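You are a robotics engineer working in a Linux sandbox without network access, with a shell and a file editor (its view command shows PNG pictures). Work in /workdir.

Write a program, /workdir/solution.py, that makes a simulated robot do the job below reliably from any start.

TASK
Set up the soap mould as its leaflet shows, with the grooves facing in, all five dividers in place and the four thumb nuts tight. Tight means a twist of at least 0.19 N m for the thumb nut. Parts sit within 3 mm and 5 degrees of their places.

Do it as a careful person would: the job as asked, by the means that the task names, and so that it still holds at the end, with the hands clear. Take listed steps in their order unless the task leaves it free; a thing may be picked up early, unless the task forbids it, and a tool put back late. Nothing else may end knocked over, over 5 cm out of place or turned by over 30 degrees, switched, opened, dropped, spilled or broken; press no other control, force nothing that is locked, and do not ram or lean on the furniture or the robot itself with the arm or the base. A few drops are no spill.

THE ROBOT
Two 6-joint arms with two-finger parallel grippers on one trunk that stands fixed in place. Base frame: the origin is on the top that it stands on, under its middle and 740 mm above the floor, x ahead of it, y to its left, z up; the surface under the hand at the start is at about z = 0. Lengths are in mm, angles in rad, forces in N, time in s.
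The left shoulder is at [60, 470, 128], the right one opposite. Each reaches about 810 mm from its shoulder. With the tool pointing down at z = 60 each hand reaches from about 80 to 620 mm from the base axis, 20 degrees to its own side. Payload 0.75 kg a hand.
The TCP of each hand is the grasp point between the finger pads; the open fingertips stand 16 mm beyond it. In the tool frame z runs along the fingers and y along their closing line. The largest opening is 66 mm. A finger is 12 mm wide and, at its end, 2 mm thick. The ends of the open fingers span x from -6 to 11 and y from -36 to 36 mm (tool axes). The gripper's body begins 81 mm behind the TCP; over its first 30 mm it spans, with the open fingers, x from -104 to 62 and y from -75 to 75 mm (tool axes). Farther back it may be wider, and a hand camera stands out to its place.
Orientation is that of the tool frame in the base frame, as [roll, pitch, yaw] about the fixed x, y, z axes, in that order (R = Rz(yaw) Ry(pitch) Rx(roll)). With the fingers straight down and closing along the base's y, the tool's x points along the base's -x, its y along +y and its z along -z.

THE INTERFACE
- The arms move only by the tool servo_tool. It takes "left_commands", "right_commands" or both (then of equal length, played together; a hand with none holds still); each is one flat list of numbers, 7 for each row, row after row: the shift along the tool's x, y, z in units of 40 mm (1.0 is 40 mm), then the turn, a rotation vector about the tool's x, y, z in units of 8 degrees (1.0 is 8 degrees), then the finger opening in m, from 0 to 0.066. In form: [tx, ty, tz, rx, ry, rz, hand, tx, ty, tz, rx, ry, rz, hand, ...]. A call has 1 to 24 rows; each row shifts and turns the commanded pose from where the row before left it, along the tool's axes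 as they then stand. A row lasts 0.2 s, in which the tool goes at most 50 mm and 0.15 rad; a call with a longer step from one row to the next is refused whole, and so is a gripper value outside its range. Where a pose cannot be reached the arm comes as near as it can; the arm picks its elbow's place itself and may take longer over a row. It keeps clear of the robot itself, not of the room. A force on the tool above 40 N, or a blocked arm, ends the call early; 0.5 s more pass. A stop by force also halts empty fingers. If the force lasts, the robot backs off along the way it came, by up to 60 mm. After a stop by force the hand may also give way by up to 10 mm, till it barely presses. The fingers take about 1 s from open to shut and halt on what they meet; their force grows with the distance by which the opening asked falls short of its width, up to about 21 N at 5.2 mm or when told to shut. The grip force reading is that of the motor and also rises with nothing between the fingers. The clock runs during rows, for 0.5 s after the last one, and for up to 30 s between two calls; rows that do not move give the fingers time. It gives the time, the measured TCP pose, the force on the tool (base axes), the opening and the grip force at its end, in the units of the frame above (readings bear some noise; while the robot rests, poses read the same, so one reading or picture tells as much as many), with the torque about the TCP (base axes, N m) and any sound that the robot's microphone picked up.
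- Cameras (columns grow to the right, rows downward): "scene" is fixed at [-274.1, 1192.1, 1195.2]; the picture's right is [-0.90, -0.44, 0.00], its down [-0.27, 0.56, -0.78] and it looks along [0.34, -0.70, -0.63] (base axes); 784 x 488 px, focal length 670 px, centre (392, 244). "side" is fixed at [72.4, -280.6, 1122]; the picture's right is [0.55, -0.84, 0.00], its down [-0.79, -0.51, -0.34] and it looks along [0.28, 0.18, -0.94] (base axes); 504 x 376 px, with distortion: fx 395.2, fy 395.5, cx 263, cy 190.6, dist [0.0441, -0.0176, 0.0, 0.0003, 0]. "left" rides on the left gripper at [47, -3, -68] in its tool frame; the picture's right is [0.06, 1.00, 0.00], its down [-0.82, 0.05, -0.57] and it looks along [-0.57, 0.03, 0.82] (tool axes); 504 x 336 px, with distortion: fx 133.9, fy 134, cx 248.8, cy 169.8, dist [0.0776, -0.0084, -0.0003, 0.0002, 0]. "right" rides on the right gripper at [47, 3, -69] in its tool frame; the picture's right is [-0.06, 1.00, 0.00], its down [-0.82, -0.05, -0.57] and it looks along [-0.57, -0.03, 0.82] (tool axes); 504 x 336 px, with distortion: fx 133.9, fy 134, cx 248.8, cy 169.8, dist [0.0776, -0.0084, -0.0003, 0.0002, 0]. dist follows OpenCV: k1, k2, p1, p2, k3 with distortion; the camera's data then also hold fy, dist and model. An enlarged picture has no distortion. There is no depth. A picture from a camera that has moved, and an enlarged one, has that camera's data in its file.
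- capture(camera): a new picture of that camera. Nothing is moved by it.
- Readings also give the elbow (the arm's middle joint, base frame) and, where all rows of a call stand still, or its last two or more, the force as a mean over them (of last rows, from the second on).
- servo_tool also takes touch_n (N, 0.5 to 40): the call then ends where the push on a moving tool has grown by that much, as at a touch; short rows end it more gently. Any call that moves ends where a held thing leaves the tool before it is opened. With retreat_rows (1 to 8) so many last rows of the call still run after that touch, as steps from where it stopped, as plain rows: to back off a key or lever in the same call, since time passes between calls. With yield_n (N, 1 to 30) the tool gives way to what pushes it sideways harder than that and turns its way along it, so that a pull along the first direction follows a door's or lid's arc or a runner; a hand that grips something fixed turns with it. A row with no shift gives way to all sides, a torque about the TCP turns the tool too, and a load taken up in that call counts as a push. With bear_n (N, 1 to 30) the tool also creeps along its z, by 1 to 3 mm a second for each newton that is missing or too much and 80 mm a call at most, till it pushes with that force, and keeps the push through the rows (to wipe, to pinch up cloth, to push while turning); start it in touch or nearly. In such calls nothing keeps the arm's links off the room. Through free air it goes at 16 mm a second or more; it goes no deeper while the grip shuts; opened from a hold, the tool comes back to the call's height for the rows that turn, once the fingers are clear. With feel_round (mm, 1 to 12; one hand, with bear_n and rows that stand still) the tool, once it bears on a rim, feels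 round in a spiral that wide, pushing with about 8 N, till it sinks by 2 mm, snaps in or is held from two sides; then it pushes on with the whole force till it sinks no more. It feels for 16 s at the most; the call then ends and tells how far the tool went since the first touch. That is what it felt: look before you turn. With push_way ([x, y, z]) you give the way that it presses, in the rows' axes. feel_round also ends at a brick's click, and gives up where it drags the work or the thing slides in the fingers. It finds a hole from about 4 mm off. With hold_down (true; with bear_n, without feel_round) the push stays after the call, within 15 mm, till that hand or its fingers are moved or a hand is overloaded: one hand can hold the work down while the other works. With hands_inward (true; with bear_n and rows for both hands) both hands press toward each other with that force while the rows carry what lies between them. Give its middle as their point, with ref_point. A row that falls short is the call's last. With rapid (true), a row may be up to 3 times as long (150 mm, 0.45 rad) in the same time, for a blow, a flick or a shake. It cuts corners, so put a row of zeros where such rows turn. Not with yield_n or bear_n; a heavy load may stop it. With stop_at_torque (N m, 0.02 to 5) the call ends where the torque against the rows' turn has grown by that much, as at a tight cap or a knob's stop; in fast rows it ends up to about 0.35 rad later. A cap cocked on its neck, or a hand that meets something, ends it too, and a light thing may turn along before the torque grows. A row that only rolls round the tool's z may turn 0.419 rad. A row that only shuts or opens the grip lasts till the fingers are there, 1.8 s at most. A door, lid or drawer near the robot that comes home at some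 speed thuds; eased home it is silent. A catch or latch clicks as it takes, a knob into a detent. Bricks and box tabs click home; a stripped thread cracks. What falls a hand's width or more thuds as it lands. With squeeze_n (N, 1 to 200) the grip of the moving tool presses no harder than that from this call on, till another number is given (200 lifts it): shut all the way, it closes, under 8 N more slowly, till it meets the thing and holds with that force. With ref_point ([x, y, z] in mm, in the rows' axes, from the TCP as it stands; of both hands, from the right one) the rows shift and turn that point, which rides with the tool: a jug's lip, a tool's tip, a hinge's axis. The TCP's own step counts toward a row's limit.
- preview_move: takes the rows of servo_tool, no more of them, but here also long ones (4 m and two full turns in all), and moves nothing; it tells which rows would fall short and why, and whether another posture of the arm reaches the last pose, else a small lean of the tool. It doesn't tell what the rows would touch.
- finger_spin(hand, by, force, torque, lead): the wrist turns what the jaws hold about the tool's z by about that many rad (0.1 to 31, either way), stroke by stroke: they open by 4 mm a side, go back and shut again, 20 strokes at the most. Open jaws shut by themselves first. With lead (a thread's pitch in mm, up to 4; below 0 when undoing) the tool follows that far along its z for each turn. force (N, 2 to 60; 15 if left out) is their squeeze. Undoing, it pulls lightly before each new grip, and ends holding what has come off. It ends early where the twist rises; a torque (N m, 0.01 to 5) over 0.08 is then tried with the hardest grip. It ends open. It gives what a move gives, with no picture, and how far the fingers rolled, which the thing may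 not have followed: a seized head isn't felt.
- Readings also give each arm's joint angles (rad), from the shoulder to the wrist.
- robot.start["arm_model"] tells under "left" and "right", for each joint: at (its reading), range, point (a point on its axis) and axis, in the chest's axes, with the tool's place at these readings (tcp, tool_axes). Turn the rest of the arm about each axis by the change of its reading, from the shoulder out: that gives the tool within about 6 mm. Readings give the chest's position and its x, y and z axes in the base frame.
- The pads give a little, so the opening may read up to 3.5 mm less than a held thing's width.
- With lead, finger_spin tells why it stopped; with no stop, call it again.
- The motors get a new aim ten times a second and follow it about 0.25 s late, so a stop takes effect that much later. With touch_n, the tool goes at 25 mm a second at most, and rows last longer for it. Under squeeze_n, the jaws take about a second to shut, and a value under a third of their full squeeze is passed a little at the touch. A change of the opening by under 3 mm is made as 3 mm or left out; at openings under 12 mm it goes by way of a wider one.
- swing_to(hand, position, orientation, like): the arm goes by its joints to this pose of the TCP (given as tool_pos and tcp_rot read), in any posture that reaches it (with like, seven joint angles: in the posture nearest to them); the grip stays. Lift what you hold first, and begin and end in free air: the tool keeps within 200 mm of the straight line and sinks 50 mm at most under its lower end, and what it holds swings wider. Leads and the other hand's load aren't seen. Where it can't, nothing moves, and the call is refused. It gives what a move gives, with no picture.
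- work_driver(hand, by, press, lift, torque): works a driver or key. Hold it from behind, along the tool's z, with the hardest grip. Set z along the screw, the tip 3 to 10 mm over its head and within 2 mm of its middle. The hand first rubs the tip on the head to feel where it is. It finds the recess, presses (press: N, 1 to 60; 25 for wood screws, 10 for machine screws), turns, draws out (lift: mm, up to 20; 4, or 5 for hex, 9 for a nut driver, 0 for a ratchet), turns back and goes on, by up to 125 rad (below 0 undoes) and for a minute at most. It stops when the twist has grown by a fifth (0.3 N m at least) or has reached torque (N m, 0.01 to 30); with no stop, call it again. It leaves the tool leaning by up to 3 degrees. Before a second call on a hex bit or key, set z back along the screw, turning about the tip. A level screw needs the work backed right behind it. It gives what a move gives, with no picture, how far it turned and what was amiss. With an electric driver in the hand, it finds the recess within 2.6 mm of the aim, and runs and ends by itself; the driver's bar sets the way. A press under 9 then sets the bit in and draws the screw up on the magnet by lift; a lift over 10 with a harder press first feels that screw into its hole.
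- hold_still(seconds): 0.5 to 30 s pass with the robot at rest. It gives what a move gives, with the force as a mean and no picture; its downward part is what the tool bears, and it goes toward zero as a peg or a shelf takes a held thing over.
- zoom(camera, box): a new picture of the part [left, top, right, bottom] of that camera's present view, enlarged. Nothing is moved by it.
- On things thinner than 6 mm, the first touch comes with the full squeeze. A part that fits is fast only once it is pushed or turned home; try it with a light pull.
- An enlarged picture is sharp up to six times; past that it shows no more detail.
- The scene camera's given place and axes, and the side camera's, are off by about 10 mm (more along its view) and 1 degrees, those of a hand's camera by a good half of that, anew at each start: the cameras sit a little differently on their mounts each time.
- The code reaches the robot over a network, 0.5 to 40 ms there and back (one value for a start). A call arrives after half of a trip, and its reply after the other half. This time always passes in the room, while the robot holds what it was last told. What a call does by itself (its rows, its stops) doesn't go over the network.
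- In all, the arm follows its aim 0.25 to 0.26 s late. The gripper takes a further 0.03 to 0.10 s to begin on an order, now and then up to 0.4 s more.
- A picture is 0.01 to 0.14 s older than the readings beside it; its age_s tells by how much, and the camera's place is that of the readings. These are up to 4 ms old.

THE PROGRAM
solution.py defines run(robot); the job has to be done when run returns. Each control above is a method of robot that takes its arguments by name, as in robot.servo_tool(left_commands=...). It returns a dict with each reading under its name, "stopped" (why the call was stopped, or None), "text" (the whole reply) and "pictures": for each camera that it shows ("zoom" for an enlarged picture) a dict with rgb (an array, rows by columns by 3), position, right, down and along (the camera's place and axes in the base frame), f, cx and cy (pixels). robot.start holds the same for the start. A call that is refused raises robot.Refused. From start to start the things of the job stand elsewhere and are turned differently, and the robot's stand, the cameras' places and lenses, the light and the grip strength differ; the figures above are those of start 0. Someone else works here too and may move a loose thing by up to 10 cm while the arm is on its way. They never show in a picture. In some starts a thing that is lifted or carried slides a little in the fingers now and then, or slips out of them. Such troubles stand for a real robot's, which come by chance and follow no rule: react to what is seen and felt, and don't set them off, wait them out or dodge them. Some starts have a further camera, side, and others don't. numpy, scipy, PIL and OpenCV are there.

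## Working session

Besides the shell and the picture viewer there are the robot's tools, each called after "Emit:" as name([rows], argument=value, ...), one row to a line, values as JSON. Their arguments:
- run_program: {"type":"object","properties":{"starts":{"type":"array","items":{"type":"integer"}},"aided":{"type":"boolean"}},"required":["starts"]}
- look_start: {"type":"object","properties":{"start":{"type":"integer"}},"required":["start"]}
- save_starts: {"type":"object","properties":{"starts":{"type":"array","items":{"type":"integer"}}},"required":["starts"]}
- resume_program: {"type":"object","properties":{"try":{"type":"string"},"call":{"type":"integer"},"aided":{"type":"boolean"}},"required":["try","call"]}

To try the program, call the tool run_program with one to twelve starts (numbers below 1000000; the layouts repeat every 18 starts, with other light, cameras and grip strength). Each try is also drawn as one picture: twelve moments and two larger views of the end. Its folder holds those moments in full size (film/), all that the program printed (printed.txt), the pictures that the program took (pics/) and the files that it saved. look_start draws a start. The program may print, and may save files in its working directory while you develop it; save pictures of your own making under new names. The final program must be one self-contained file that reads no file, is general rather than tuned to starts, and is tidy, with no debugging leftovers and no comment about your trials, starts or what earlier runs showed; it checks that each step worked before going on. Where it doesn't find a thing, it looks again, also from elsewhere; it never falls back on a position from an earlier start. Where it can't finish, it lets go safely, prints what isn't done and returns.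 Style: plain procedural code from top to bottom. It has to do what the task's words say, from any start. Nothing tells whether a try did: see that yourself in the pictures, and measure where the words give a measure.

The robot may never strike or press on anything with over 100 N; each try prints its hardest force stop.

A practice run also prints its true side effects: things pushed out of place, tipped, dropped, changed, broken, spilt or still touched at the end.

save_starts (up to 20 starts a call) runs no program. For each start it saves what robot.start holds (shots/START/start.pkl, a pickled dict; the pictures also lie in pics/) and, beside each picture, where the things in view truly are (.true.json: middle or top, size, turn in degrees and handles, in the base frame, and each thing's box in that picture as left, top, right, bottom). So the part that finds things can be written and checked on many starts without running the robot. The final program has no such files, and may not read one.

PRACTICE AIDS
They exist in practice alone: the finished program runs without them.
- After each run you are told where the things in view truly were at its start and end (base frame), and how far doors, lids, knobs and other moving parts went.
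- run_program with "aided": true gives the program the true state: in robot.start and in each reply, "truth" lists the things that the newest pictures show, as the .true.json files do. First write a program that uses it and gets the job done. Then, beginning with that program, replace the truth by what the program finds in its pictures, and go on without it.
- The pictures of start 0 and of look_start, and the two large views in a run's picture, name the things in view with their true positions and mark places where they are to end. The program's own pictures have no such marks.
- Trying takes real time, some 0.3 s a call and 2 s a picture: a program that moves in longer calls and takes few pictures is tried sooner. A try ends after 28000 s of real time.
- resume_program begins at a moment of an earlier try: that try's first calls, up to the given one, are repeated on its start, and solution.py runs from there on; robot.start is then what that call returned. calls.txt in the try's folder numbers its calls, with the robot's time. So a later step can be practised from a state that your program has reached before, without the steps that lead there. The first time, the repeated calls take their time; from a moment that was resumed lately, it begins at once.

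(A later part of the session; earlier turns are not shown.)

```bash
cd /workdir && cat src/a_geom.py src/b_shapes.py src/c_fit.py
```

```text
"""Sets up the soap mould: walls, dividers, lid, clamp bars and thumb nuts, in the leaflet's order.

The parts are found by fitting their shapes to the pictures, and the same fits calibrate cameras
and arms. All poses are 4 x 4 matrices in mm and rad; the origin is on the table under the
middle of the base plate as it is first found, with y along its long side.
"""
from itertools import product
from types import SimpleNamespace as Record

import cv2
import numpy as np
from scipy.spatial.transform import Rotation

# ---------------------------------------------------------------- poses

X, Y, Z = np.eye(3)
DEG = np.pi / 180
DOWN = np.diag([-1.0, 1, -1])


def norm(v):
    return np.sqrt(np.square(v).sum(-1))


def unit(v):
    return np.asarray(v, float) / (norm(v)[..., None] + 1e-12)


def ramp(value, zero, one):
    return np.clip((value - zero) / (one - zero), 0, 1)


def turn(rv):
    return cv2.Rodrigues(np.asarray(rv, float).reshape(3, 1))[0]


def rotvec(R):
    return Rotation.from_matrix(R).as_rotvec()


def swing(a, b):
    """The rotation vector that takes direction a to direction b."""
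    return unit(np.cross(a, b + (1e-7, 2e-7, 3e-7))) * np.arccos(np.clip(a @ b, -1, 1))


def pose(p=(0, 0, 0), R=np.eye(3)):
    T = np.eye(4)
    T[:3, :3], T[:3, 3] = R, p
    return T


def level(x, y, z, yaw=0):
    return pose((x, y, z), turn(yaw * DEG * Z))


def inv(T):
    return pose(-T[:3, :3].T @ T[:3, 3], T[:3, :3].T)


def apply(T, points):
    return np.asarray(points, float) @ T[:3, :3].T + T[:3, 3]


def shifted(T, d):
    return pose(T[:3, 3] + d, T[:3, :3])


def turned(T, rv, about):
    """T turned by the rotation vector rv about a point."""
    R = turn(rv)
    return pose(about + R @ (T[:3, 3] - about), R @ T[:3, :3])


def from_vec(v):
    return pose(v[:3], turn(v[3:]))


def to_vec(T):
    return np.r_[T[:3, 3], rotvec(T[:3, :3])]


def between(A, B, share):
    step = rotvec(A[:3, :3].T @ B[:3, :3])
    return pose(A[:3, 3] + share * (B[:3, 3] - A[:3, 3]), A[:3, :3] @ turn(share * step))


def gap(A, B):
    """Distance and angle between two poses."""
    return norm(A[:3, 3] - B[:3, 3]), norm(rotvec(A[:3, :3].T @ B[:3, :3]))


def tilt(T):
    return np.arccos(np.clip(T[2, 2], -1, 1))


# ---------------------------------------------------------------- the kit
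# A shape has edge points (place, tangent, the normals of the two faces), round shafts whose
# outline depends on the view, and boxes that stand for its bulk. A part's origin is its
# middle, with x along it and any grooves on its +y side.

MAT_TOP, PLATE_TOP, LID_TOP, ROD_TOP = 10, 26, 76, 102.6
ROD_X, ROD_Y = 75, 114
LONG_GROOVES, SHORT_GROOVES = (-54, 0, 54), (-23, 23)


def new_shape(colour, rough=0.15):
    return Record(colour=colour, rough=rough, edges=np.zeros((0, 4, 3)), shafts=[], boxes=[])


def add_line(shape, a, b, n1, n2):
    a, b = np.array(a, float), np.array(b, float)
    length = norm(b - a)
    trim = min(0.8, length / 4) / length
    t = np.linspace(trim, 1 - trim, int(2 * length) + 1)[:, None]
    rows = np.broadcast_arrays(a + t * (b - a), unit(b - a), unit(n1), unit(n2))
    shape.edges = np.concatenate([shape.edges, np.stack(rows, 1)])


def add_ring(shape, centre, radius, face, outward=1, undercut=0):
    t = np.linspace(0, 2 * np.pi, int(radius * 4 * np.pi), endpoint=False)[:, None]
    out = np.cos(t) * X + np.sin(t) * Y
    rows = np.broadcast_arrays(np.array(centre) + radius * out, np.cross(Z, out), face * Z,
                               unit(outward * out - undercut * face * Z))
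    shape.edges = np.concatenate([shape.edges, np.stack(rows, 1)])


def add_shaft(shape, x, y, radius, z0, z1, rings=(1, -1)):
    shape.shafts.append((x, y, radius, z0, z1))
    for face in rings:
        add_ring(shape, (x, y, z1 if face > 0 else z0), radius, face)
    for a, b in ((0.92, 0.37), (0.37, 0.92), (0.7, 0.7)):
        shape.boxes.append([(x - a * radius, y - b * radius, z0), (x + a * radius, y + b * radius, z1)])


def add_slab(shape, corners, half, gaps=()):
    """A board with these anticlockwise x-z corners; the level edges of its +y face have gaps."""
    points = np.array([(x, 0, z) for x, z in corners], float)
    ends = np.roll(points, -1, 0)
    normals = np.cross(Y, unit(ends - points))
    for a, b, n, before in zip(points, ends, normals, np.roll(normals, 1, 0)):
        add_line(shape, a - half * Y, a + half * Y, n, before)
        add_line(shape, a - half * Y, b - half * Y, n, -Y)
        cuts = [a[0], b[0]]
        if abs(n[2]) > 0.9:
            cuts = sorted(cuts + [x for g in gaps for x in g if min(cuts) < x < max(cuts)])
        for x0, x1 in zip(cuts[::2], cuts[1::2]):
            add_line(shape, (x0, half, a[2]), (x1, half, b[2]), n, Y)


def block_shape(colour, x, y, z0, z1):
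    shape = new_shape(colour)
    add_slab(shape, [(-x, z0), (x, z0), (x, z1), (-x, z1)], y)
    shape.boxes.append([(-x, -y, z0), (x, y, z1)])
    return shape


def wall_shapes(half, top, ears_up, grooves):
    shape, body, lap = new_shape("wood"), half - 16.5, 20.1 - top
    if ears_up:
        right, ear = [(body, -top), (body, lap), (half, lap), (half, top)], (lap, top)
    else:
        right, ear = [(half, -top), (half, lap), (body, lap), (body, top)], (-top, lap)
    add_slab(shape, right + [(-x, z) for x, z in right[::-1]], 8, [(g - 4.5, g + 4.5) for g in grooves])
    shape.boxes += [[(-body, -8, -top), (body, 8, top)], [(-half, -8, ear[0]), (half, 8, ear[1])]]
    for side in (-1, 1):
        add_ring(shape, (side * (half - 8), 0, ear[1]), 3.8, 1, -1)
        add_ring(shape, (side * (half - 8), 0, ear[0]), 3.8, -1, -1)
        for g in grooves:
            add_line(shape, (g + side * 4.5, 8, top), (g + side * 4.5, 2, top), Z, -side * X)
            add_line(shape, (g + side * 2.6, 8, -top), (g + side * 2.6, 8, top - 6), Y, -side * X)
    for g in grooves:
        add_line(shape, (g - 4.5, 2, top), (g + 4.5, 2, top), Z, Y)
    return [shape]


def divider_shapes(colour, half, slots, slots_up):
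    shape, side = new_shape(colour), [(4.6, 16), (2.6, 11), (2.6, -0.8)]
    corners = [(-half, -16), (half, -16), (half, 16)]
    for s in slots[::-1]:
        corners += [(s + x, z) for x, z in side] + [(s - x, z) for x, z in side[::-1]]
    corners.append((-half, 16))
    add_slab(shape, corners if slots_up else [(-x, -z) for x, z in corners], 2)
    shape.boxes.append([(-half, -2, -16), (half, 2, 16)])
    return [shape]


def bar_shapes():
    shape = block_shape("brown", 122, 8, -6, 6)
    for side in (-1, 1):
        for face in (-1, 1):
            add_ring(shape, (side * ROD_Y, 0, 6 * face), 3.8, face, -1)
    return [shape]


def lid_shapes():
    board, knob = block_shape("wood", 105, 83, -15.3, -5.6), new_shape("brown")
    board.boxes.append([(-100, -62, -21.5), (100, 62, -15.3)])
    add_shaft(knob, 0, 0, 11.7, -5.6, 13.5, rings=(-1,))
    add_shaft(knob, 0, 0, 14.3, 13.5, 21.5)
    return [board, knob]


def nut_shapes():
    shape = new_shape("black", rough=0.3)
    add_shaft(shape, 0, 0, 12.7, -2.9, 7.8, rings=(-1,))
    add_shaft(shape, 0, 0, 7.35, -8, -3.8, rings=(-1,))
    add_ring(shape, (0, 0, 8.2), 12, 1)
    for z, radius in ((8.2, 3.25), (-8, 4.25), (-3.8, 7.55)):
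        add_ring(shape, (0, 0, z), radius, np.sign(z), undercut=3)
    return [shape]


def mat_shapes():
    shape = block_shape("grey", 180, 440, MAT_TOP - 0.2, MAT_TOP)
    shape.boxes.append([(-180, -440, 0), (180, 440, MAT_TOP)])
    return [shape]


def base_shapes():
    rods = new_shape("steel")
    for x in (-ROD_X, ROD_X):
        for y in (-ROD_Y, ROD_Y):
            add_shaft(rods, x, y, 2.95, PLATE_TOP, ROD_TOP - 2, rings=(-1,))
            add_ring(rods, (x, y, ROD_TOP), 2, 1)
    return [block_shape("white", 94.8, 133.8, 14.2, PLATE_TOP), rods]


SHAPES = {"long wall": wall_shapes(122, 20, False, LONG_GROOVES),
          "short wall": wall_shapes(83, 25, True, SHORT_GROOVES),
          "long divider": divider_shapes("blue", 111, LONG_GROOVES, True),
          "short divider": divider_shapes("yellow", 72, SHORT_GROOVES, False),
          "lid": lid_shapes(), "bar": bar_shapes(), "nut": nut_shapes(), "base": base_shapes(),
          "mat": mat_shapes(), "leaflet": [block_shape("white", 210, 1, -148, 148)]}
BOXES = {kind: np.array([box for shape in shapes for box in shape.boxes], float) for kind, shapes in SHAPES.items()}
HALF = {kind: boxes[:, 1].max(0) for kind, boxes in BOXES.items()}

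# The leaflet's steps, with the places on the base where the parts of each kind end.
JOB = {"long wall": [level(ROD_X, 0, 46.7, 90), level(-ROD_X, 0, 46.7, -90)],
       "short wall": [level(0, ROD_Y, 51.7, 180), level(0, -ROD_Y, 51.7, 0)],
       "long divider": [level(x, 0, 42.7, 90) for x in SHORT_GROOVES],
       "short divider": [level(0, y, 42.7) for y in LONG_GROOVES],
       "lid": [level(0, 0, 82.3, 90)],
       "bar": [level(x, 0, 82.8, 90) for x in (ROD_X, -ROD_X)],
       "nut": [level(x, y, 96.9) for x in (ROD_X, -ROD_X) for y in (ROD_Y, -ROD_Y)]}
# The heights above its place at which a part can catch on a rod's tip or an edge.
LEDGES = {"long wall": [76], "short wall": [56, 40, 20], "long divider": [50], "short divider": [40, 31, 15],
          "lid": [10], "bar": [26], "nut": [14]}
THREAD = 6      # how high above its place a nut rests before it is turned

# ---------------------------------------------------------------- fitting shapes to pictures
# Cameras and things hang on frames; a frame has a pose in its parent and a belief about it.

def new_frame(T, parent=None):
    return Record(T=T.copy(), parent=parent, mean=T.copy(), cov=np.eye(6))


def believe(frame, T, mm, degrees):
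    """Expect the frame at T, give or take so much along and about its parent's axes."""
    axes = np.kron(np.eye(2), T[:3, :3])
    sigma = np.r_[np.broadcast_to(mm, 3), np.broadcast_to(degrees, 3) * DEG]
    frame.T, frame.mean, frame.cov = T.copy(), T.copy(), axes.T @ np.diag(sigma ** 2) @ axes
    return frame


def chain(frame):
    return [frame] + chain(frame.parent) if frame else []


def world(frame):
    return world(frame.parent) @ frame.T if frame else np.eye(4)


def new_thing(kind, T):
    return Record(kind=kind, shapes=SHAPES[kind], frame=new_frame(T), place=None, examined=False, shown=0, match=0)


def new_view(picture, frame, white, balls):
    """A picture with its camera's frame, and the balls (in that frame) that stand for the robot."""
    rgb = cv2.GaussianBlur((picture["rgb"] / white).astype(np.float32), (0, 0), 0.7)
    return Record(frame=frame, rgb=rgb, grain=float(np.median(norm(rgb[::4, 2::4] - rgb[::4, :-2:4]))) / 2,
                  f=picture["f"], centre=np.array([picture["cx"], picture["cy"]]) - 0.5,
                  size=np.array(rgb.shape[1::-1]), balls=balls[norm(balls[:, :3]) > balls[:, 3] + 3])


def looks_like(rgb, colour):
    """How much each pixel looks like that material, from 0 to 1."""
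    red, green, blue = np.moveaxis(np.log(rgb + 6), -1, 0)
    warm, deep, light = red - green, green - blue, (rgb[..., 0] + rgb[..., 1] + rgb[..., 2]) / 3
    hue, tint = warm / np.maximum(deep, 0.05), abs(warm + deep)
    if colour == "blue":
        return ramp(-warm - deep, 0.3, 0.55)
    if colour == "yellow":
        return ramp(deep, 0.45, 0.8) * ramp(hue, 0.48, 0.33)
    if colour == "wood":
        return ramp(deep, 0.15, 0.27) * ramp(hue, 0.2, 0.32) * ramp(hue, 0.95, 0.72) * ramp(light, 8, 25)
    if colour == "brown":
        return ramp(warm, 0.08, 0.18) * ramp(hue, 0.6, 0.85)
    if colour == "black":
        return ramp(light, 90, 45) * ramp(tint, 0.9, 0.5)
    return ramp(tint, 0.45, 0.25) * {"grey": ramp(light, 25, 45), "white": ramp(light, 50, 110), "steel": 0.8}[colour]


def project(view, points):
    local = apply(inv(world(view.frame)), points)
    return local[..., :2] / np.maximum(local[..., 2:], 1e-3) * view.f + view.centre


def sample(image, uv):
    uv = uv.astype(np.float32)
    return cv2.remap(image, uv[..., 0], uv[..., 1], cv2.INTER_LINEAR)


def hidden(view, points, things):
    """Which points the robot or the things hide from the view."""
    C = world(view.frame)
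    local = apply(inv(C), points)
    depth = unit(local) @ view.balls[:, :3].T
    inside = (view.balls[:, :3] ** 2).sum(1) - depth ** 2 < view.balls[:, 3] ** 2
    out = (inside & (depth > 0) & (depth < norm(local)[:, None])).any(1)
    for thing in things:
        back = inv(world(thing.frame))
        start = apply(back, C[:3, 3])
        ray = (apply(back, points) - start + 1e-9).T[:, None]
        low, high = (BOXES[thing.kind] + [[0.3], [-0.3]] - start).transpose(1, 2, 0)[..., None]
        near, far = np.minimum(low / ray, high / ray).max(0), np.maximum(low / ray, high / ray).min(0)
        out |= ((near < far) & (near < 1) & (far > 0)).any(0)
    return out


def outline(shape, eye):
    """All edge points of a shape for an eye in its own frame."""
    edges = [shape.edges]
    for x, y, radius, z0, z1 in shape.shafts:
        towards = (eye - (x, y, 0)) * (1, 1, 0)
        sine = min(radius / norm(towards), 0.99)
        z = np.arange(z0 + 0.8, z1 - 0.5, 0.5)[:, None]
        for side in (-1, 1):
            out = sine * unit(towards) + side * np.sqrt(1 - sine ** 2) * np.cross(Z, unit(towards))
            rows = (x, y, 0) + radius * out + z * Z, Z, out + unit(towards) / 4, out - unit(towards) / 4
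            edges.append(np.stack(np.broadcast_arrays(*rows), 1))
    return np.concatenate(edges)


def seen_edges(view, thing, shape, blockers):
    """The edge points of one of a thing's shapes that the view should show, 5 pixels apart."""
    T = world(thing.frame)
    eye = apply(inv(T), world(view.frame)[:3, 3])
    edges = outline(shape, eye)
    facing = np.einsum("nkj,nj->nk", edges[:, 2:], unit(eye - edges[:, 0]))
    points = apply(T, edges[:, 0])
    uv = project(view, points)
    along = project(view, points + 0.5 * edges[:, 1] @ T[:3, :3].T) - uv
    keep = np.flatnonzero((facing.max(1) > 0.03) & (uv > 3).all(1) & (uv < view.size - 4).all(1))
    keep = keep[np.diff(np.cumsum(norm(along[keep])) // 5, prepend=-1) > 0]
    keep = keep[~hidden(view, points[keep], blockers)]
    points, uv = points[keep], uv[keep]
    normal = unit(along[keep])[:, ::-1] * (1, -1)
    outward = project(view, points + 0.1 * edges[keep, 2:].sum(1) @ T[:3, :3].T) - uv
    normal *= np.where((normal * outward).sum(1) < 0, -1, 1)[:, None]
    return Record(points=points, uv=uv, normal=normal, rim=facing[keep].min(1) < 0.03, colour=shape.colour)


def edge_slopes(view, thing, seen, free):
    """How far each edge point moves along its normal as the free frames move."""
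    C = world(view.frame)
    local = apply(inv(C), seen.points)
    pull = np.c_[seen.normal, -(seen.normal * local[:, :2]).sum(1) / local[:, 2]] * view.f / local[:, 2:]
    pull = pull @ C[:3, :3].T
    columns = []
    for frame in free:
        sign = any(f is frame for f in chain(thing.frame)) - any(f is frame for f in chain(view.frame))
        W = world(frame)
        columns += [sign * pull @ W[:3, :3], sign * np.cross(seen.points - W[:3, 3], pull) @ W[:3, :3]]
    return np.hstack(columns)


def edge_candidates(view, seen, reach):
    """For each edge point the best picture edges along its normal: offsets and merits."""
    widest = int(reach.max()) + 3
    steps = np.arange(-widest, widest + 1)
    uv = seen.uv[:, None] + steps[:, None] * seen.normal[:, None]
    side = 1.5 * seen.normal[:, None, ::-1] * (1, -1)
    left, middle, right = (sample(view.rgb, uv + k * side) for k in (-1, 0, 1))
    strip = (left + middle + right) / 3
    slope = np.gradient(strip, axis=1)
    across, along = norm(slope), norm(right - left) / 3
    merit = np.clip(across - 1.5 * along - view.grain, 0, None) / (across + 0.008 * strip.sum(-1) + 0.6)
    own = looks_like(strip, seen.colour)
    inner, outer = np.roll(own, 2, 1), np.roll(own, -2, 1)
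    merit *= np.where(seen.rim[:, None], (0.1 + 0.9 * inner) * (1 - 0.5 * outer), 0.1 + 0.6 * np.minimum(inner, outer))
    if seen.colour in ("white", "black"):
        brighter_outside = slope.sum(-1) > 0
        merit *= np.where(seen.rim[:, None] & (brighter_outside == (seen.colour == "white")), 0.2, 1)
    before, after = np.roll(across, 1, 1), np.roll(across, -1, 1)
    merit *= (across > before) & (across >= after) & (abs(steps) <= reach[:, None])
    offset = steps + 0.5 * (after - before) / np.maximum(2 * across - before - after, 1e-9)
    best = np.argsort(-merit * np.exp(-(steps / reach[:, None]) ** 2), 1)[:, :5]
    return np.clip(np.take_along_axis(offset, best, 1), -widest, widest), np.take_along_axis(merit, best, 1)


def solve_edges(slopes, offsets, merits, blur, weight, info, away, starts, widths):
    """Robust linear fit from several starts; returns the best step, its information and its support."""
    steps, rows = starts, slopes * np.sqrt(weight)[:, None]
    outer = (rows[:, :, None] * rows[:, None]).reshape(len(rows), -1)
    for width in widths:
        sigma = np.hypot(blur, width)
        miss = offsets - (steps @ slopes.T)[..., None]
        like = merits * np.exp(-0.5 * (miss / sigma[:, None]) ** 2)
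        share = like / (like.sum(-1, keepdims=True) + 0.15) / sigma[:, None] ** 2
        H = (share.sum(-1) @ outer).reshape(-1, *info.shape) + info
        pull = ((share * miss).sum(-1) * weight) @ slopes - (steps + away) @ info
        steps = steps + np.linalg.solve(H, pull[..., None])[..., 0]
    miss = offsets - (steps @ slopes.T)[..., None]
    support = (merits * np.exp(-0.5 * (miss / (1.5 * blur[:, None])) ** 2)).max(-1)
    score = 3 * support @ weight - 0.5 * (((steps + away) @ info) * (steps + away)).sum(1)
    best = np.argmax(score)
    return steps[best], H[best], support[best]


def fit(views, things, free, blockers, tries=24, rounds=3):
    """Move the free frames till the things' edges lie on those in the views.

    Leaves each free frame's uncertainty in .spread, and on each thing how many edge
    points were in view (.shown) and how well the pictures bore them out (.match).
    """
    info = np.zeros((6 * len(free),) * 2)
    for k, frame in enumerate(free):
        info[6 * k:6 * k + 6, 6 * k:6 * k + 6] = np.linalg.inv(frame.cov)
    cov = prior = np.linalg.inv(info)
    rng = np.random.default_rng(0)
    for n in range(rounds):
        found = []
        for view in views:
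            for k, thing, shape in [(k, thing, shape) for k, thing in enumerate(things) for shape in thing.shapes]:
                seen = seen_edges(view, thing, shape, blockers)
                if len(seen.uv) >= 3:
                    slopes = edge_slopes(view, thing, seen, free)
                    sigma = np.sqrt(((slopes @ (cov + prior / 30 ** n)) * slopes).sum(1))
                    offsets, merits = edge_candidates(view, seen, np.clip(2.5 * sigma + 3, 3, 60))
                    blur = np.hypot(0.6, shape.rough * view.f / norm(seen.points - world(view.frame)[:3, 3]))
                    weight = np.full(len(blur), 0.4 / np.sqrt(1 + len(blur) / 80))
                    found.append((slopes, offsets, merits, blur, weight, np.minimum(sigma, 25), np.full(len(blur), k)))
        if not found:
            support = owner = np.zeros(0)
            break
        slopes, offsets, merits, blur, weight, sigma, owner = map(np.concatenate, zip(*found))
        away = np.concatenate([to_vec(inv(frame.mean) @ frame.T) for frame in free])
        starts = rng.standard_normal((tries if n == 0 else 1, len(info))) @ np.linalg.cholesky(prior).T
        starts[0] = 0
        widths = [sigma * s for s in (0.6, 0.5, 0.4, 0.3, 0.2, 0.15, 0.1, 0.05, 0.02, 0, 0)]
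        step, H, support = solve_edges(slopes, offsets, merits, blur, weight, info, away, starts, widths)
        cov = np.linalg.inv(H)
        for k, frame in enumerate(free):
            frame.T = frame.T @ from_vec(step[6 * k:6 * k + 6])
    for k, frame in enumerate(free):
        frame.spread = cov[6 * k:6 * k + 6, 6 * k:6 * k + 6]
    for k, thing in enumerate(things):
        thing.shown = int((owner == k).sum())
        thing.match = float(support[owner == k].sum() / max(thing.shown, 1))
```

```bash
cd /workdir && cat src/e_look.py src/f_find.py
```

```text
# ---------------------------------------------------------------- looking

def snap(camera, centre=None, times=1):
    """A view from the camera, enlarged about a point of the cell."""
    lens, back = camera.lens, inv(world(camera.frame))
    size = np.array(lens["rgb"].shape[1::-1])
    middle, half = size / 2, size / 2 / times
    if centre is not None:
        local = apply(back, centre)
        flat = local[:2] / max(local[2], 1)
        bulge = np.polyval([*lens.get("dist", (0, 0))[1::-1], 1], min(flat @ flat, 4))
        middle = np.clip((lens["cx"], lens["cy"]) + lens["f"] * flat * bulge, half, size - half)
    reply = cell.robot.zoom(camera=camera.name, box=[*map(float, middle - half), *map(float, middle + half)])
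    balls = moved_balls(back, robot_balls(cell.arms)) * (1, 1, 1, 1 if camera.frame.parent else 1.45)
    return new_view(reply["pictures"]["zoom"], camera.frame, camera.white, balls)


def snap_across(camera, centre, width):
    """A view that shows about so many mm around a point."""
    span = camera.lens["rgb"].shape[0] / camera.lens["f"] * norm(centre - world(camera.frame)[:3, 3])
    return snap(camera, centre, np.clip(span / width, 1, 6))


def pinned(views):
    """These views, no longer riding on the hand that took them."""
    frame = new_frame(world(views[0].frame))
    for view in views:
        view.frame = frame
    return views


def landmarks():
    """The base and the parts that are in place on it."""
    return [cell.base] + [thing for thing in cell.things if thing.place and thing.kind != "nut"]


def borne_out(things):
    """The share of these things' edges that the last fit found."""
    return sum(thing.match * thing.shown for thing in things) / max(sum(thing.shown for thing in things), 60)


def expect_base(mm):
    """The base is loose on the mat, and may have slid by about so much."""
    return believe(cell.base.frame, cell.base.frame.T, (mm, mm, 0.01), (0.002, 0.002, 0.3 * mm))


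def expect_cameras():
    """The frames of the fixed cameras, with the little play that their calibration leaves."""
    return [believe(camera.frame, camera.frame.mean, 1, 0.07) for camera in cell.cameras]


def balance_white(camera, view):
    plate = np.array([(x, y, PLATE_TOP) for x in range(-80, 81, 10) for y in range(-120, 121, 10)], float)
    uv = project(view, plate[~hidden(view, plate, [])])
    uv = uv[((uv > 1) & (uv < view.size - 2)).all(1)]
    if len(uv) > 40:
        white = np.median(sample(view.rgb, uv[None])[0], 0) * camera.white
        camera.white = white / white.mean()


def locate_hand(arm, views, marks, tries=8):
    """Fit the hand's pose to the fixed things in its views, and learn from that."""
    slopes = expect_tool(arm)
    fit(views, marks, [arm.frame], cell.things, tries)
    good = borne_out(marks) > 0.2
    show("hand", arm, views, marks)  #D
    if good:
        learn(arm, slopes)
    else:
        arm.frame.T = arm.frame.mean
    return good


def finger_thing(arm, side):
    shape, tip = new_shape("black"), arm.width / 2
    add_line(shape, (8.5, side * (tip + 1.2), 15.4), (14.4, side * (tip + 15), -15), X, (-0.3, side, 0.6))
    add_line(shape, (-1.6, side * (tip - 0.1), 15.4), (-20.2, side * (tip + 5.1), -35), (0.4, -side, 0), -X)
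    add_line(shape, (6.5, side * (tip - 0.1), 15.4), (-1.6, side * (tip - 0.1), 15.4), (0, -side, -0.2), Z)
    return Record(shapes=[shape], frame=arm.frame)


def locate_camera_on_hand(arm):
    """Find how the camera sits on the hand, from the fingers' edges at two openings."""
    mount = believe(arm.camera.frame, arm.camera.frame.T, 5, 0.6)
    for opening in (66, 26, 66):
        set_opening(arm, opening)
        view, fingers = snap(arm.camera, arm.frame.T[:3, 3], 2), [finger_thing(arm, side) for side in (-1, 1)]
        view.balls = view.balls[:0]
        fit([view], fingers, [mount], [], 40)
        print("mount", arm.name, to_vec(inv(mount.mean) @ mount.T) / np.r_[1, 1, 1, DEG, DEG, DEG], [round(f.match, 2) for f in fingers])  #D
        if min(finger.match for finger in fingers) > 0.25:
            mount.mean, mount.cov = mount.T, 2 * mount.spread
        mount.T = mount.mean


def hand_pose(x, y, z, facing, lean=0):
    """Fingers down, the camera looking toward `facing` and the fingers tipped that way by `lean` (degrees)."""
    return pose((x, y, z), turn(facing * DEG * Z) @ DOWN @ turn(-lean * DEG * Y))


def calibrate(arm):
    """Look at the base from several sides, to learn where the hand truly is."""
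    side, base = np.sign(arm.shoulder[1]), landmarks()
    viewpoints = [(-20, 110, 190, -90, 0), (-60, 50, 170, 0, 10), (70, 110, 170, -160, 0),
                  (0, 20, 180, -100, -25), (110, 120, 160, -80, 20)]
    for k, (x, y, z, facing, lean) in enumerate(viewpoints):
        travel(arm, hand_pose(x, side * y, z, side * facing, lean))
        if k == 0:
            locate_camera_on_hand(arm)
        view = snap(arm.camera)
        if locate_hand(arm, [view], base, 60 if k < 2 else 16) and k == 0:
            balance_white(arm.camera, view)


def survey(arm):
    """Views from above of the arm's half of the mat, from other places each time."""
    side, views = np.sign(arm.shoulder[1]), []
    out, along, facing = [(0, 0, 0), (40, 30, 25), (-60, -30, -25), (20, 80, 60), (-30, -70, -60)][cell.surveys % 5]
    set_opening(arm, 66)
    for x, y in ((140, 150), (150, 350), (-20, 350), (-20, 190)):
        travel(arm, hand_pose(x + out, side * (y + along), 210, side * facing))
        corners = apply(world(arm.camera.frame), [(-80, -60, 100), (80, -60, 100)])
        taken = [snap(arm.camera)] + [snap(arm.camera, corner, 2) for corner in corners]
        locate_hand(arm, taken[:1], landmarks() + [cell.mat])
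        views += pinned(taken)
    park(arm)
    return views


def overview():
    """Views of the whole mat from the fixed cameras."""
    return [snap_across(camera, np.array([70, y, 20.0]), 520) for camera in cell.cameras for y in (-330, 0, 330)]


# ---------------------------------------------------------------- finding things

CELL = 2.0                                 # mm for each pixel of a plan view
FOUND = {**dict.fromkeys(JOB, 0.22), "long wall": 0.19, "short wall": 0.19, "nut": 0.17}   # the least match of a part
TABLE = np.array([-260, 420, -620, 620])   # the area that is searched: x from, to, y from, to


def height_map(things, area):
    """The height of these things above the table, as a plan view."""
    heights, tops = np.zeros((int((area[3] - area[2]) / CELL), int((area[1] - area[0]) / CELL)), np.float32), []
    for thing in things:
        tops += [apply(world(thing.frame), list(product(*box.T))) for box in BOXES[thing.kind]]
    for corners in sorted(tops, key=lambda corners: corners[:, 2].max()):
        hull = cv2.convexHull(((corners[:, :2] - area[::2]) / CELL).astype(np.int32))
        cv2.fillConvexPoly(heights, hull, float(corners[:, 2].max()))
    return heights


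def plan_view(views, colour, area, z, blockers):
    """The area as the views show it from above at height z: that colour's share, edges by doubled angle, brightness."""
    x, y = np.meshgrid(np.arange(area[0], area[1], CELL), np.arange(area[2], area[3], CELL))
    grid = np.stack([x, y, z + 0 * x], -1)
    total = np.zeros((*x.shape, 5), np.float32)
    for view in views:
        uv = project(view, grid)
        inside = ((uv > 2) & (uv < view.size - 3)).all(-1)
        clear = inside[::4, ::4].copy()
        if clear.any():
            clear[clear] = ~hidden(view, grid[::4, ::4][clear], blockers)
            weight = inside * cv2.resize(cv2.erode(clear.astype(np.float32), None), x.shape[::-1])
            weight /= 1 + (norm(grid - world(view.frame)[:3, 3]) / view.f / CELL) ** 2
            rgb = sample(view.rgb, uv)
            gx, gy = (cv2.Sobel(rgb, cv2.CV_32F, *d, scale=1 / 8) for d in ((1, 0), (0, 1)))
            xx, yy, xy = (gx * gx).sum(-1), (gy * gy).sum(-1), (gx * gy).sum(-1)
            scale = weight / (xx + yy + (0.015 * rgb.sum(-1) + 2) ** 2)
            total += np.stack([weight * looks_like(rgb, colour), scale * (xx - yy), scale * 2 * xy,
                               weight * rgb.mean(-1), weight], -1)
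    return total[..., :4] / (total[..., 4:] + 0.1)


def peaks(score, yaws, area, count, length, width):
    """The best places (score, x, y, yaw), each blanking a strip of this size around it."""
    found, score = [], score.copy()
    for _ in range(count):
        row, column = np.unravel_index(score.argmax(), score.shape)
        found.append((score[row, column], area[0] + CELL * column, area[2] + CELL * row, yaws[row, column]))
        strip = cv2.boxPoints(((float(column), float(row)), (length / CELL, width / CELL), float(yaws[row, column])))
        cv2.fillConvexPoly(score, strip.round().astype(np.int32), 0)
    return found


def find_discs(plan, area, count):
    """The likeliest places of a nut in a plan view: dark spots with a brighter surround."""
    light = cv2.blur(plan[..., 3], (3, 3))
    ring = [np.roll(light, (round(10 * np.sin(a)), round(10 * np.cos(a))), (0, 1)) for a in np.arange(12) * np.pi / 6]
    contrast = np.percentile(ring, 30, axis=0) / (cv2.GaussianBlur(plan[..., 3], (0, 0), 2.5) + 15)
    score = np.maximum(np.log(contrast + 1e-3), 0) * cv2.GaussianBlur(plan[..., 0], (0, 0), 2.5)
    return peaks(score, 0 * score, area, count, 30, 30)


def find_rectangles(plan, area, length, width, count, apart):
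    """The likeliest places of a top face of this size in a plan view."""
    size, side = np.array(plan.shape[1::-1]), int(np.hypot(*plan.shape[:2]))
    long, wide = int(length / CELL / 2), max(round(width / CELL / 2), 1)
    best, yaws = np.zeros(plan.shape[:2], np.float32), np.zeros(plan.shape[:2])
    for yaw in np.arange(0, 180, 2.5):
        warp = cv2.getRotationMatrix2D(tuple(size / 2), yaw, 1)
        warp[:, 2] += (side - size) / 2
        colour, cos2, sin2, _ = cv2.split(cv2.warpAffine(plan, warp, (side, side)))
        edge = cos2 * np.float32(np.cos(2 * yaw * DEG)) + sin2 * np.float32(np.sin(2 * yaw * DEG))
        sides = cv2.blur(cv2.dilate(np.maximum(-edge, 0), np.ones((3, 1))), (2 * long + 1, 1))
        ends = cv2.blur(cv2.dilate(np.maximum(edge, 0), np.ones((1, 3))), (1, 2 * wide + 1)) + 0.1
        score = cv2.blur(colour, (2 * long - 1, 2 * wide - 1)) ** 2
        score *= np.sqrt(abs(np.roll(sides, wide, 0) * np.roll(sides, -wide, 0)))
        score *= np.sqrt(np.sqrt(np.roll(ends, long, 1) * np.roll(ends, -long, 1)))
        score = cv2.warpAffine(score, warp, tuple(size), flags=cv2.WARP_INVERSE_MAP | cv2.INTER_LINEAR)
        yaws[score > best], best = yaw, np.maximum(best, score)
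    return peaks(best, yaws, area, count, *apart)


def find_mould():
    """Find the base with the fixed cameras, and move everything into its frame."""
    views, area = [snap(camera) for camera in cell.cameras], (0, 700, -600, 600)
    given, guesses = [camera.frame.T for camera in cell.cameras], []
    for _, x, y, yaw in find_rectangles(plan_view(views, "white", area, PLATE_TOP, []), area, 268, 190, 3, (22, 22)):
        base = new_thing("base", level(x, y, 0, yaw - 90))
        believe(base.frame, base.frame.T, (10, 10, 0.1), (0.01, 0.01, 3))
        free = [believe(camera.frame, T, 12, 1) for camera, T in zip(cell.cameras, given)]
        fit(views, [base], free + [base.frame], [base], 60)
        guesses.append((base.match, base.frame.T, [frame.T for frame in free]))
        print("mould", round(_, 2), x, y, yaw, round(base.match, 2), base.frame.T[:3, 3])  #D
    match, place, found = max(guesses, key=lambda guess: guess[0])
    if match < 0.2:
        return False
    for arm in cell.arms:
        arm.root = inv(place) @ arm.root
    note_reading(cell.reading)
    # The mat lies under the base and the leaflet leans behind it; the fit below finds just where.
    cell.base, cell.mat = new_thing("base", np.eye(4)), new_thing("mat", level(72, 0, 0))
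    leaflet = new_thing("leaflet", pose((339, 0, 136), turn(31 * DEG * Y) @ turn(90 * DEG * Z)))
    cell.things = [cell.base, cell.mat, leaflet]
    for camera, view, T in zip(cell.cameras, views, found):
        believe(camera.frame, inv(place) @ T, 8, 0.5)
        balance_white(camera, view)
        views.append(snap_across(camera, 50 * Z, 330))
    believe(cell.mat.frame, cell.mat.frame.T, (15, 15, 0.3), (0.01, 0.01, 2))
    believe(leaflet.frame, leaflet.frame.T, 5, 1.5)
    fit(views, cell.things, [item.frame for item in cell.cameras + cell.things[1:]], cell.things, 8, 4)
    show("mould", None, views, cell.things)  #D
    for camera in cell.cameras:
        camera.frame.mean = camera.frame.T
    return True


def expect_part(part, mm, degrees):
    believe(part.frame, part.frame.T, mm, degrees)
    if part.kind == "nut":
        part.frame.cov[5] = part.frame.cov[:, 5] = 1e-8 * np.eye(6)[5]


def best_views(views, T, count):
    """The views that show this place in most detail."""
    def detail(view):
        uv = project(view, T[:3, 3])
        shown = (uv > 0).all() and (uv < view.size).all() and not hidden(view, T[None, :3, 3], [])[0]
        return shown * view.f / norm(T[:3, 3] - world(view.frame)[:3, 3])
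    return [view for view in sorted(views, key=detail, reverse=True)[:count] if detail(view) > 0]


def try_pose(views, kind, T, mm, degrees, tries, blockers, loose=()):
    """A part fitted to the views from this pose on; the loose frames give way during the fit."""
    part = new_thing(kind, T)
    expect_part(part, mm, degrees)
    fit(best_views(views, T, 7), [part], [part.frame, *loose], blockers + [part], tries)
    for frame in loose:
        frame.T = frame.mean
    part.match *= ramp(part.shown, 15, 40)
    return part


def grooves_right(views, kind, T, blockers):
    """The pose of a wall, turned so that its grooves are on the side where the views show them."""
    top, vote = HALF[kind][2], 0
    spots = [((8, z), Y) for z in np.linspace(5 - top, top - 5, 4)] + [((5.5, top), Z), ((5.5, -top), -Z)] * 2
    grooves = LONG_GROOVES if kind == "long wall" else SHORT_GROOVES
    for view, side in product(best_views(views, T, 7), (1, -1)):
        S = T @ level(0, 0, 0, 90 - 90 * side)
        eye = apply(inv(S), world(view.frame)[:3, 3])
        rows = [[(g + x, *at) for x in (0, -9, 9)]
                for g in grooves for at, face in spots if unit(eye - (g, *at)) @ face > 0.3]
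        if rows:
            points = apply(S, rows)
            uv = project(view, points)
            clear = ((uv > 1) & (uv < view.size - 2)).all(-1)
            clear &= ~hidden(view, points.reshape(-1, 3), blockers).reshape(-1, 3)
            rgb = sample(view.rgb, uv)[clear.all(1)]
            contrast = norm(rgb[:, :1] - rgb[:, 1:]).min(1) / (norm(rgb).max(1) + 10)
            vote += side * (np.minimum(contrast, 0.4) - 0.12).sum()
    print("      grooves", round(vote, 2))  #D
    return T if vote >= 0 else T @ level(0, 0, 0, 180)


def best_nut_turn(views, nut, loose=()):
    """The fit, from among all ways that a nut can lie, that explains the most edges."""
    leans = [(0, 0), (0, 180), *product(range(0, 360, 45), (45, 90, 135))]
    poses = [nut.frame.T] + [level(*nut.frame.T[:3, 3], yaw) @ pose(R=turn(lean * DEG * Y)) for yaw, lean in leans]
    for mm, degrees in ((3.5, 14), (1.5, 6)):
        guesses = [try_pose(views, "nut", T, mm, degrees, 8, others(nut), loose) for T in poses]
        guesses.sort(key=lambda guess: (0.12 - guess.match) * guess.shown)
        poses = [guess.frame.T for guess in guesses[:10]]
    rival = [t for t in guesses if t.frame.T[:3, 2] @ poses[0][:3, 2] < 0.9][:1]  #D
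    print("      nut turns", [(round(tilt(t.frame.T) / DEG), round(float(t.match), 2), round((t.match - 0.12) * t.shown)) for t in guesses[:1] + rival])  #D
    return guesses[0]


def best_turn(views, part):
    """The best fit among the ways that the part could be turned in its place.

    One that stands is seldom overturned; one that slopes may lie farther along its length than it seemed.
    """
    if part.kind == "nut":
        return best_nut_turn(views, part)
    T, blockers = part.frame.T, others(part)
    turns, flipped = [T], T @ pose(R=turn(np.pi * X))
    if "wall" in part.kind:
        turns = [grooves_right(views, part.kind, P, blockers) for P in (T, flipped)]
    elif "divider" in part.kind and tilt(T) > 0.5:
        turns.append(flipped)
    if abs(T[2, 0]) > 0.07 and part.match > FOUND[part.kind]:
        turns += [turns[0] @ pose(shift * X) for shift in range(-40, 41, 10) if shift]
    guesses = [try_pose(views, part.kind, P, 2.5, 2, 6, blockers) for P in turns]
    guesses[0].match += 0.07 * (abs(T[2, 2]) > 0.9)
    print("      turns", [round(float(t.match), 2) for t in guesses])  #D
    best = max(guesses, key=lambda guess: guess.match)
    return try_pose(views, part.kind, best.frame.T, 1.5, 1, 4, blockers)


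def likely_poses(views, kind, area, ground, lying, count):
    """Poses at which the plan view hints at a part of this kind, standing or lying on the ground."""
    rest = pose(R=turn(lying * 90 * DEG * X))
    length, width, height = abs(rest[:3, :3] @ HALF[kind]) * 2
    top = {"lid": 16, "nut": 11}.get(kind, height)
    plan = plan_view(views, SHAPES[kind][0].colour, area, ground + top, cell.things)
    if kind == "nut":
        found = find_discs(plan * (ground < 95)[..., None], area, count)
    else:
        found = find_rectangles(plan, area, length - 20 * (kind == "long wall"), width, count, (length, 22))
    return [level(x, y, ground[int((y - area[2]) / CELL), int((x - area[0]) / CELL)] + height / 2, yaw) @ rest
            for score, x, y, yaw in found if score > found[0][0] / 6]


def stands_free(part):
    """Whether the part keeps out of the things that are already known."""
    core = np.c_[apply(part.frame.T, BULK[part.kind][:, :3] * 0.8), np.zeros(len(BULK[part.kind]))]
    spine = np.c_[apply(part.frame.T, np.linspace(-X, X, 21) * (HALF[part.kind][0] - 10)), np.zeros(21)]
    return clearance(core, cell.things) > -2.5 and clearance(spine, [t for t in cell.things if t.kind == part.kind]) > 1


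def loose_parts(kinds):
    return [thing for thing in cell.things if thing.kind in kinds and not thing.place]


def missing(kind):
    return len(JOB[kind]) - sum(thing.kind == kind for thing in cell.things)


def open_numbers(kind):
    taken = {thing.place.number for thing in cell.things if thing.kind == kind and thing.place}
    return set(range(len(JOB[kind]))) - taken


def find_in_mould(views, kind):
    """Add the missing parts of this kind that sit in their places, or on the ledges above them."""
    for number in open_numbers(kind) if missing(kind) else ():
        goal = cell.base.frame.T @ JOB[kind][number]
        guesses = [try_pose(views, kind, shifted(goal, height * Z), (1.5, 1.5, 3), 2, 8, cell.things)
                  for height in [0] + LEDGES[kind]]
        part = max(guesses, key=lambda guess: guess.match)
        print("  in mould", kind, number, [round(t.match, 2) for t in guesses], (part.frame.T[:3, 3] - goal[:3, 3]).round(1))  #D
        if missing(kind) and part.match > FOUND[kind] + 0.05 and stands_free(part):
            cell.things.append(best_turn(views, part))


def find_parts(views, area):
    """Add the missing parts that these views show to the known things."""
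    for lying, propped in ((0, 0), (1, 0), (1, 1), (0, 1)):
        for kind in ("lid", "long divider", "short divider", "bar", "long wall", "short wall", "nut"):
            if not missing(kind) or (lying and kind in ("lid", "nut")):
                continue
            ground = height_map([thing for thing in cell.things if propped or thing.kind in ("mat", "base")], area)
            ground = cv2.morphologyEx(ground, cv2.MORPH_OPEN, np.ones((5, 5)))
            if kind == "lid" or (propped and kind != "nut"):
                ground = cv2.dilate(ground, np.ones((41, 41)))
            degrees = (15, 15, 3) if lying or propped else (3, 3, 2)
            guesses = [try_pose(views, kind, T, (5, 5, 6), degrees, 24, cell.things)
                      for T in likely_poses(views, kind, area, ground, lying, missing(kind) + 3)]
            for part in sorted(guesses, key=lambda guess: -guess.match):
                if missing(kind) and part.match > 0.1 and (kind == "nut" or stands_free(part)):
                    first = part.match  #D
                    part = best_turn(views, part)
                    print("  find", kind, lying, propped, part.frame.T[:3, 3].round(), round(first, 2), round(part.match, 2), part.shown)  #D
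                    if part.match > FOUND[kind] and stands_free(part):
                        cell.things.append(part)


def look_around(kind=None):
    """Find where the base and all loose parts now are; those of this kind may be in the mould."""
    for arm in cell.arms:
        park(arm)
    views = overview()
    if cell.surveys:
        fit(views, landmarks() + [cell.mat], [expect_base(6)] + expect_cameras(), cell.things, 40)
    for arm in cell.arms:
        views += survey(arm)
    cell.surveys += 1
    for part in loose_parts(JOB):
        guess = try_pose(views, part.kind, part.frame.T, 1.5, 1.5, 4, others(part))
        if guess.match < FOUND[part.kind] or gap(guess.frame.T, part.frame.T)[0] > 4:
            print("  gone", part.kind, part.frame.T[:3, 3], guess.match)  #D
            cell.things = others(part)
    if kind:
        find_in_mould(views, kind)
    find_parts(views, TABLE)
    compare()  #D
```

```bash
cd /workdir && ls runs/032_start1014 runs/032_start1014/o | head -30
```

```text
runs/032_start1014:
calls.txt
ck_119.pkl
ck_173.pkl
ck_211.pkl
ck_218.pkl
ck_225.pkl
ck_281.pkl
ck_320.pkl
ck_367.pkl
ck_413.pkl
ck_451.pkl
ck_505.pkl
film
film.png
log.txt
o
pics
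printed.txt
solution.py

runs/032_start1014/o:
001.jpg
002.jpg
003.jpg
004.jpg
005.jpg
006.jpg
007.jpg
008.jpg
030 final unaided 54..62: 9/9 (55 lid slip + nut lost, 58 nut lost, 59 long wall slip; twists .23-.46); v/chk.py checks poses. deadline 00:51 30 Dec
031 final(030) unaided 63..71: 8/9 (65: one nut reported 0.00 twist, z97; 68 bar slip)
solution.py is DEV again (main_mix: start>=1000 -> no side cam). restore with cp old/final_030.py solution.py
```

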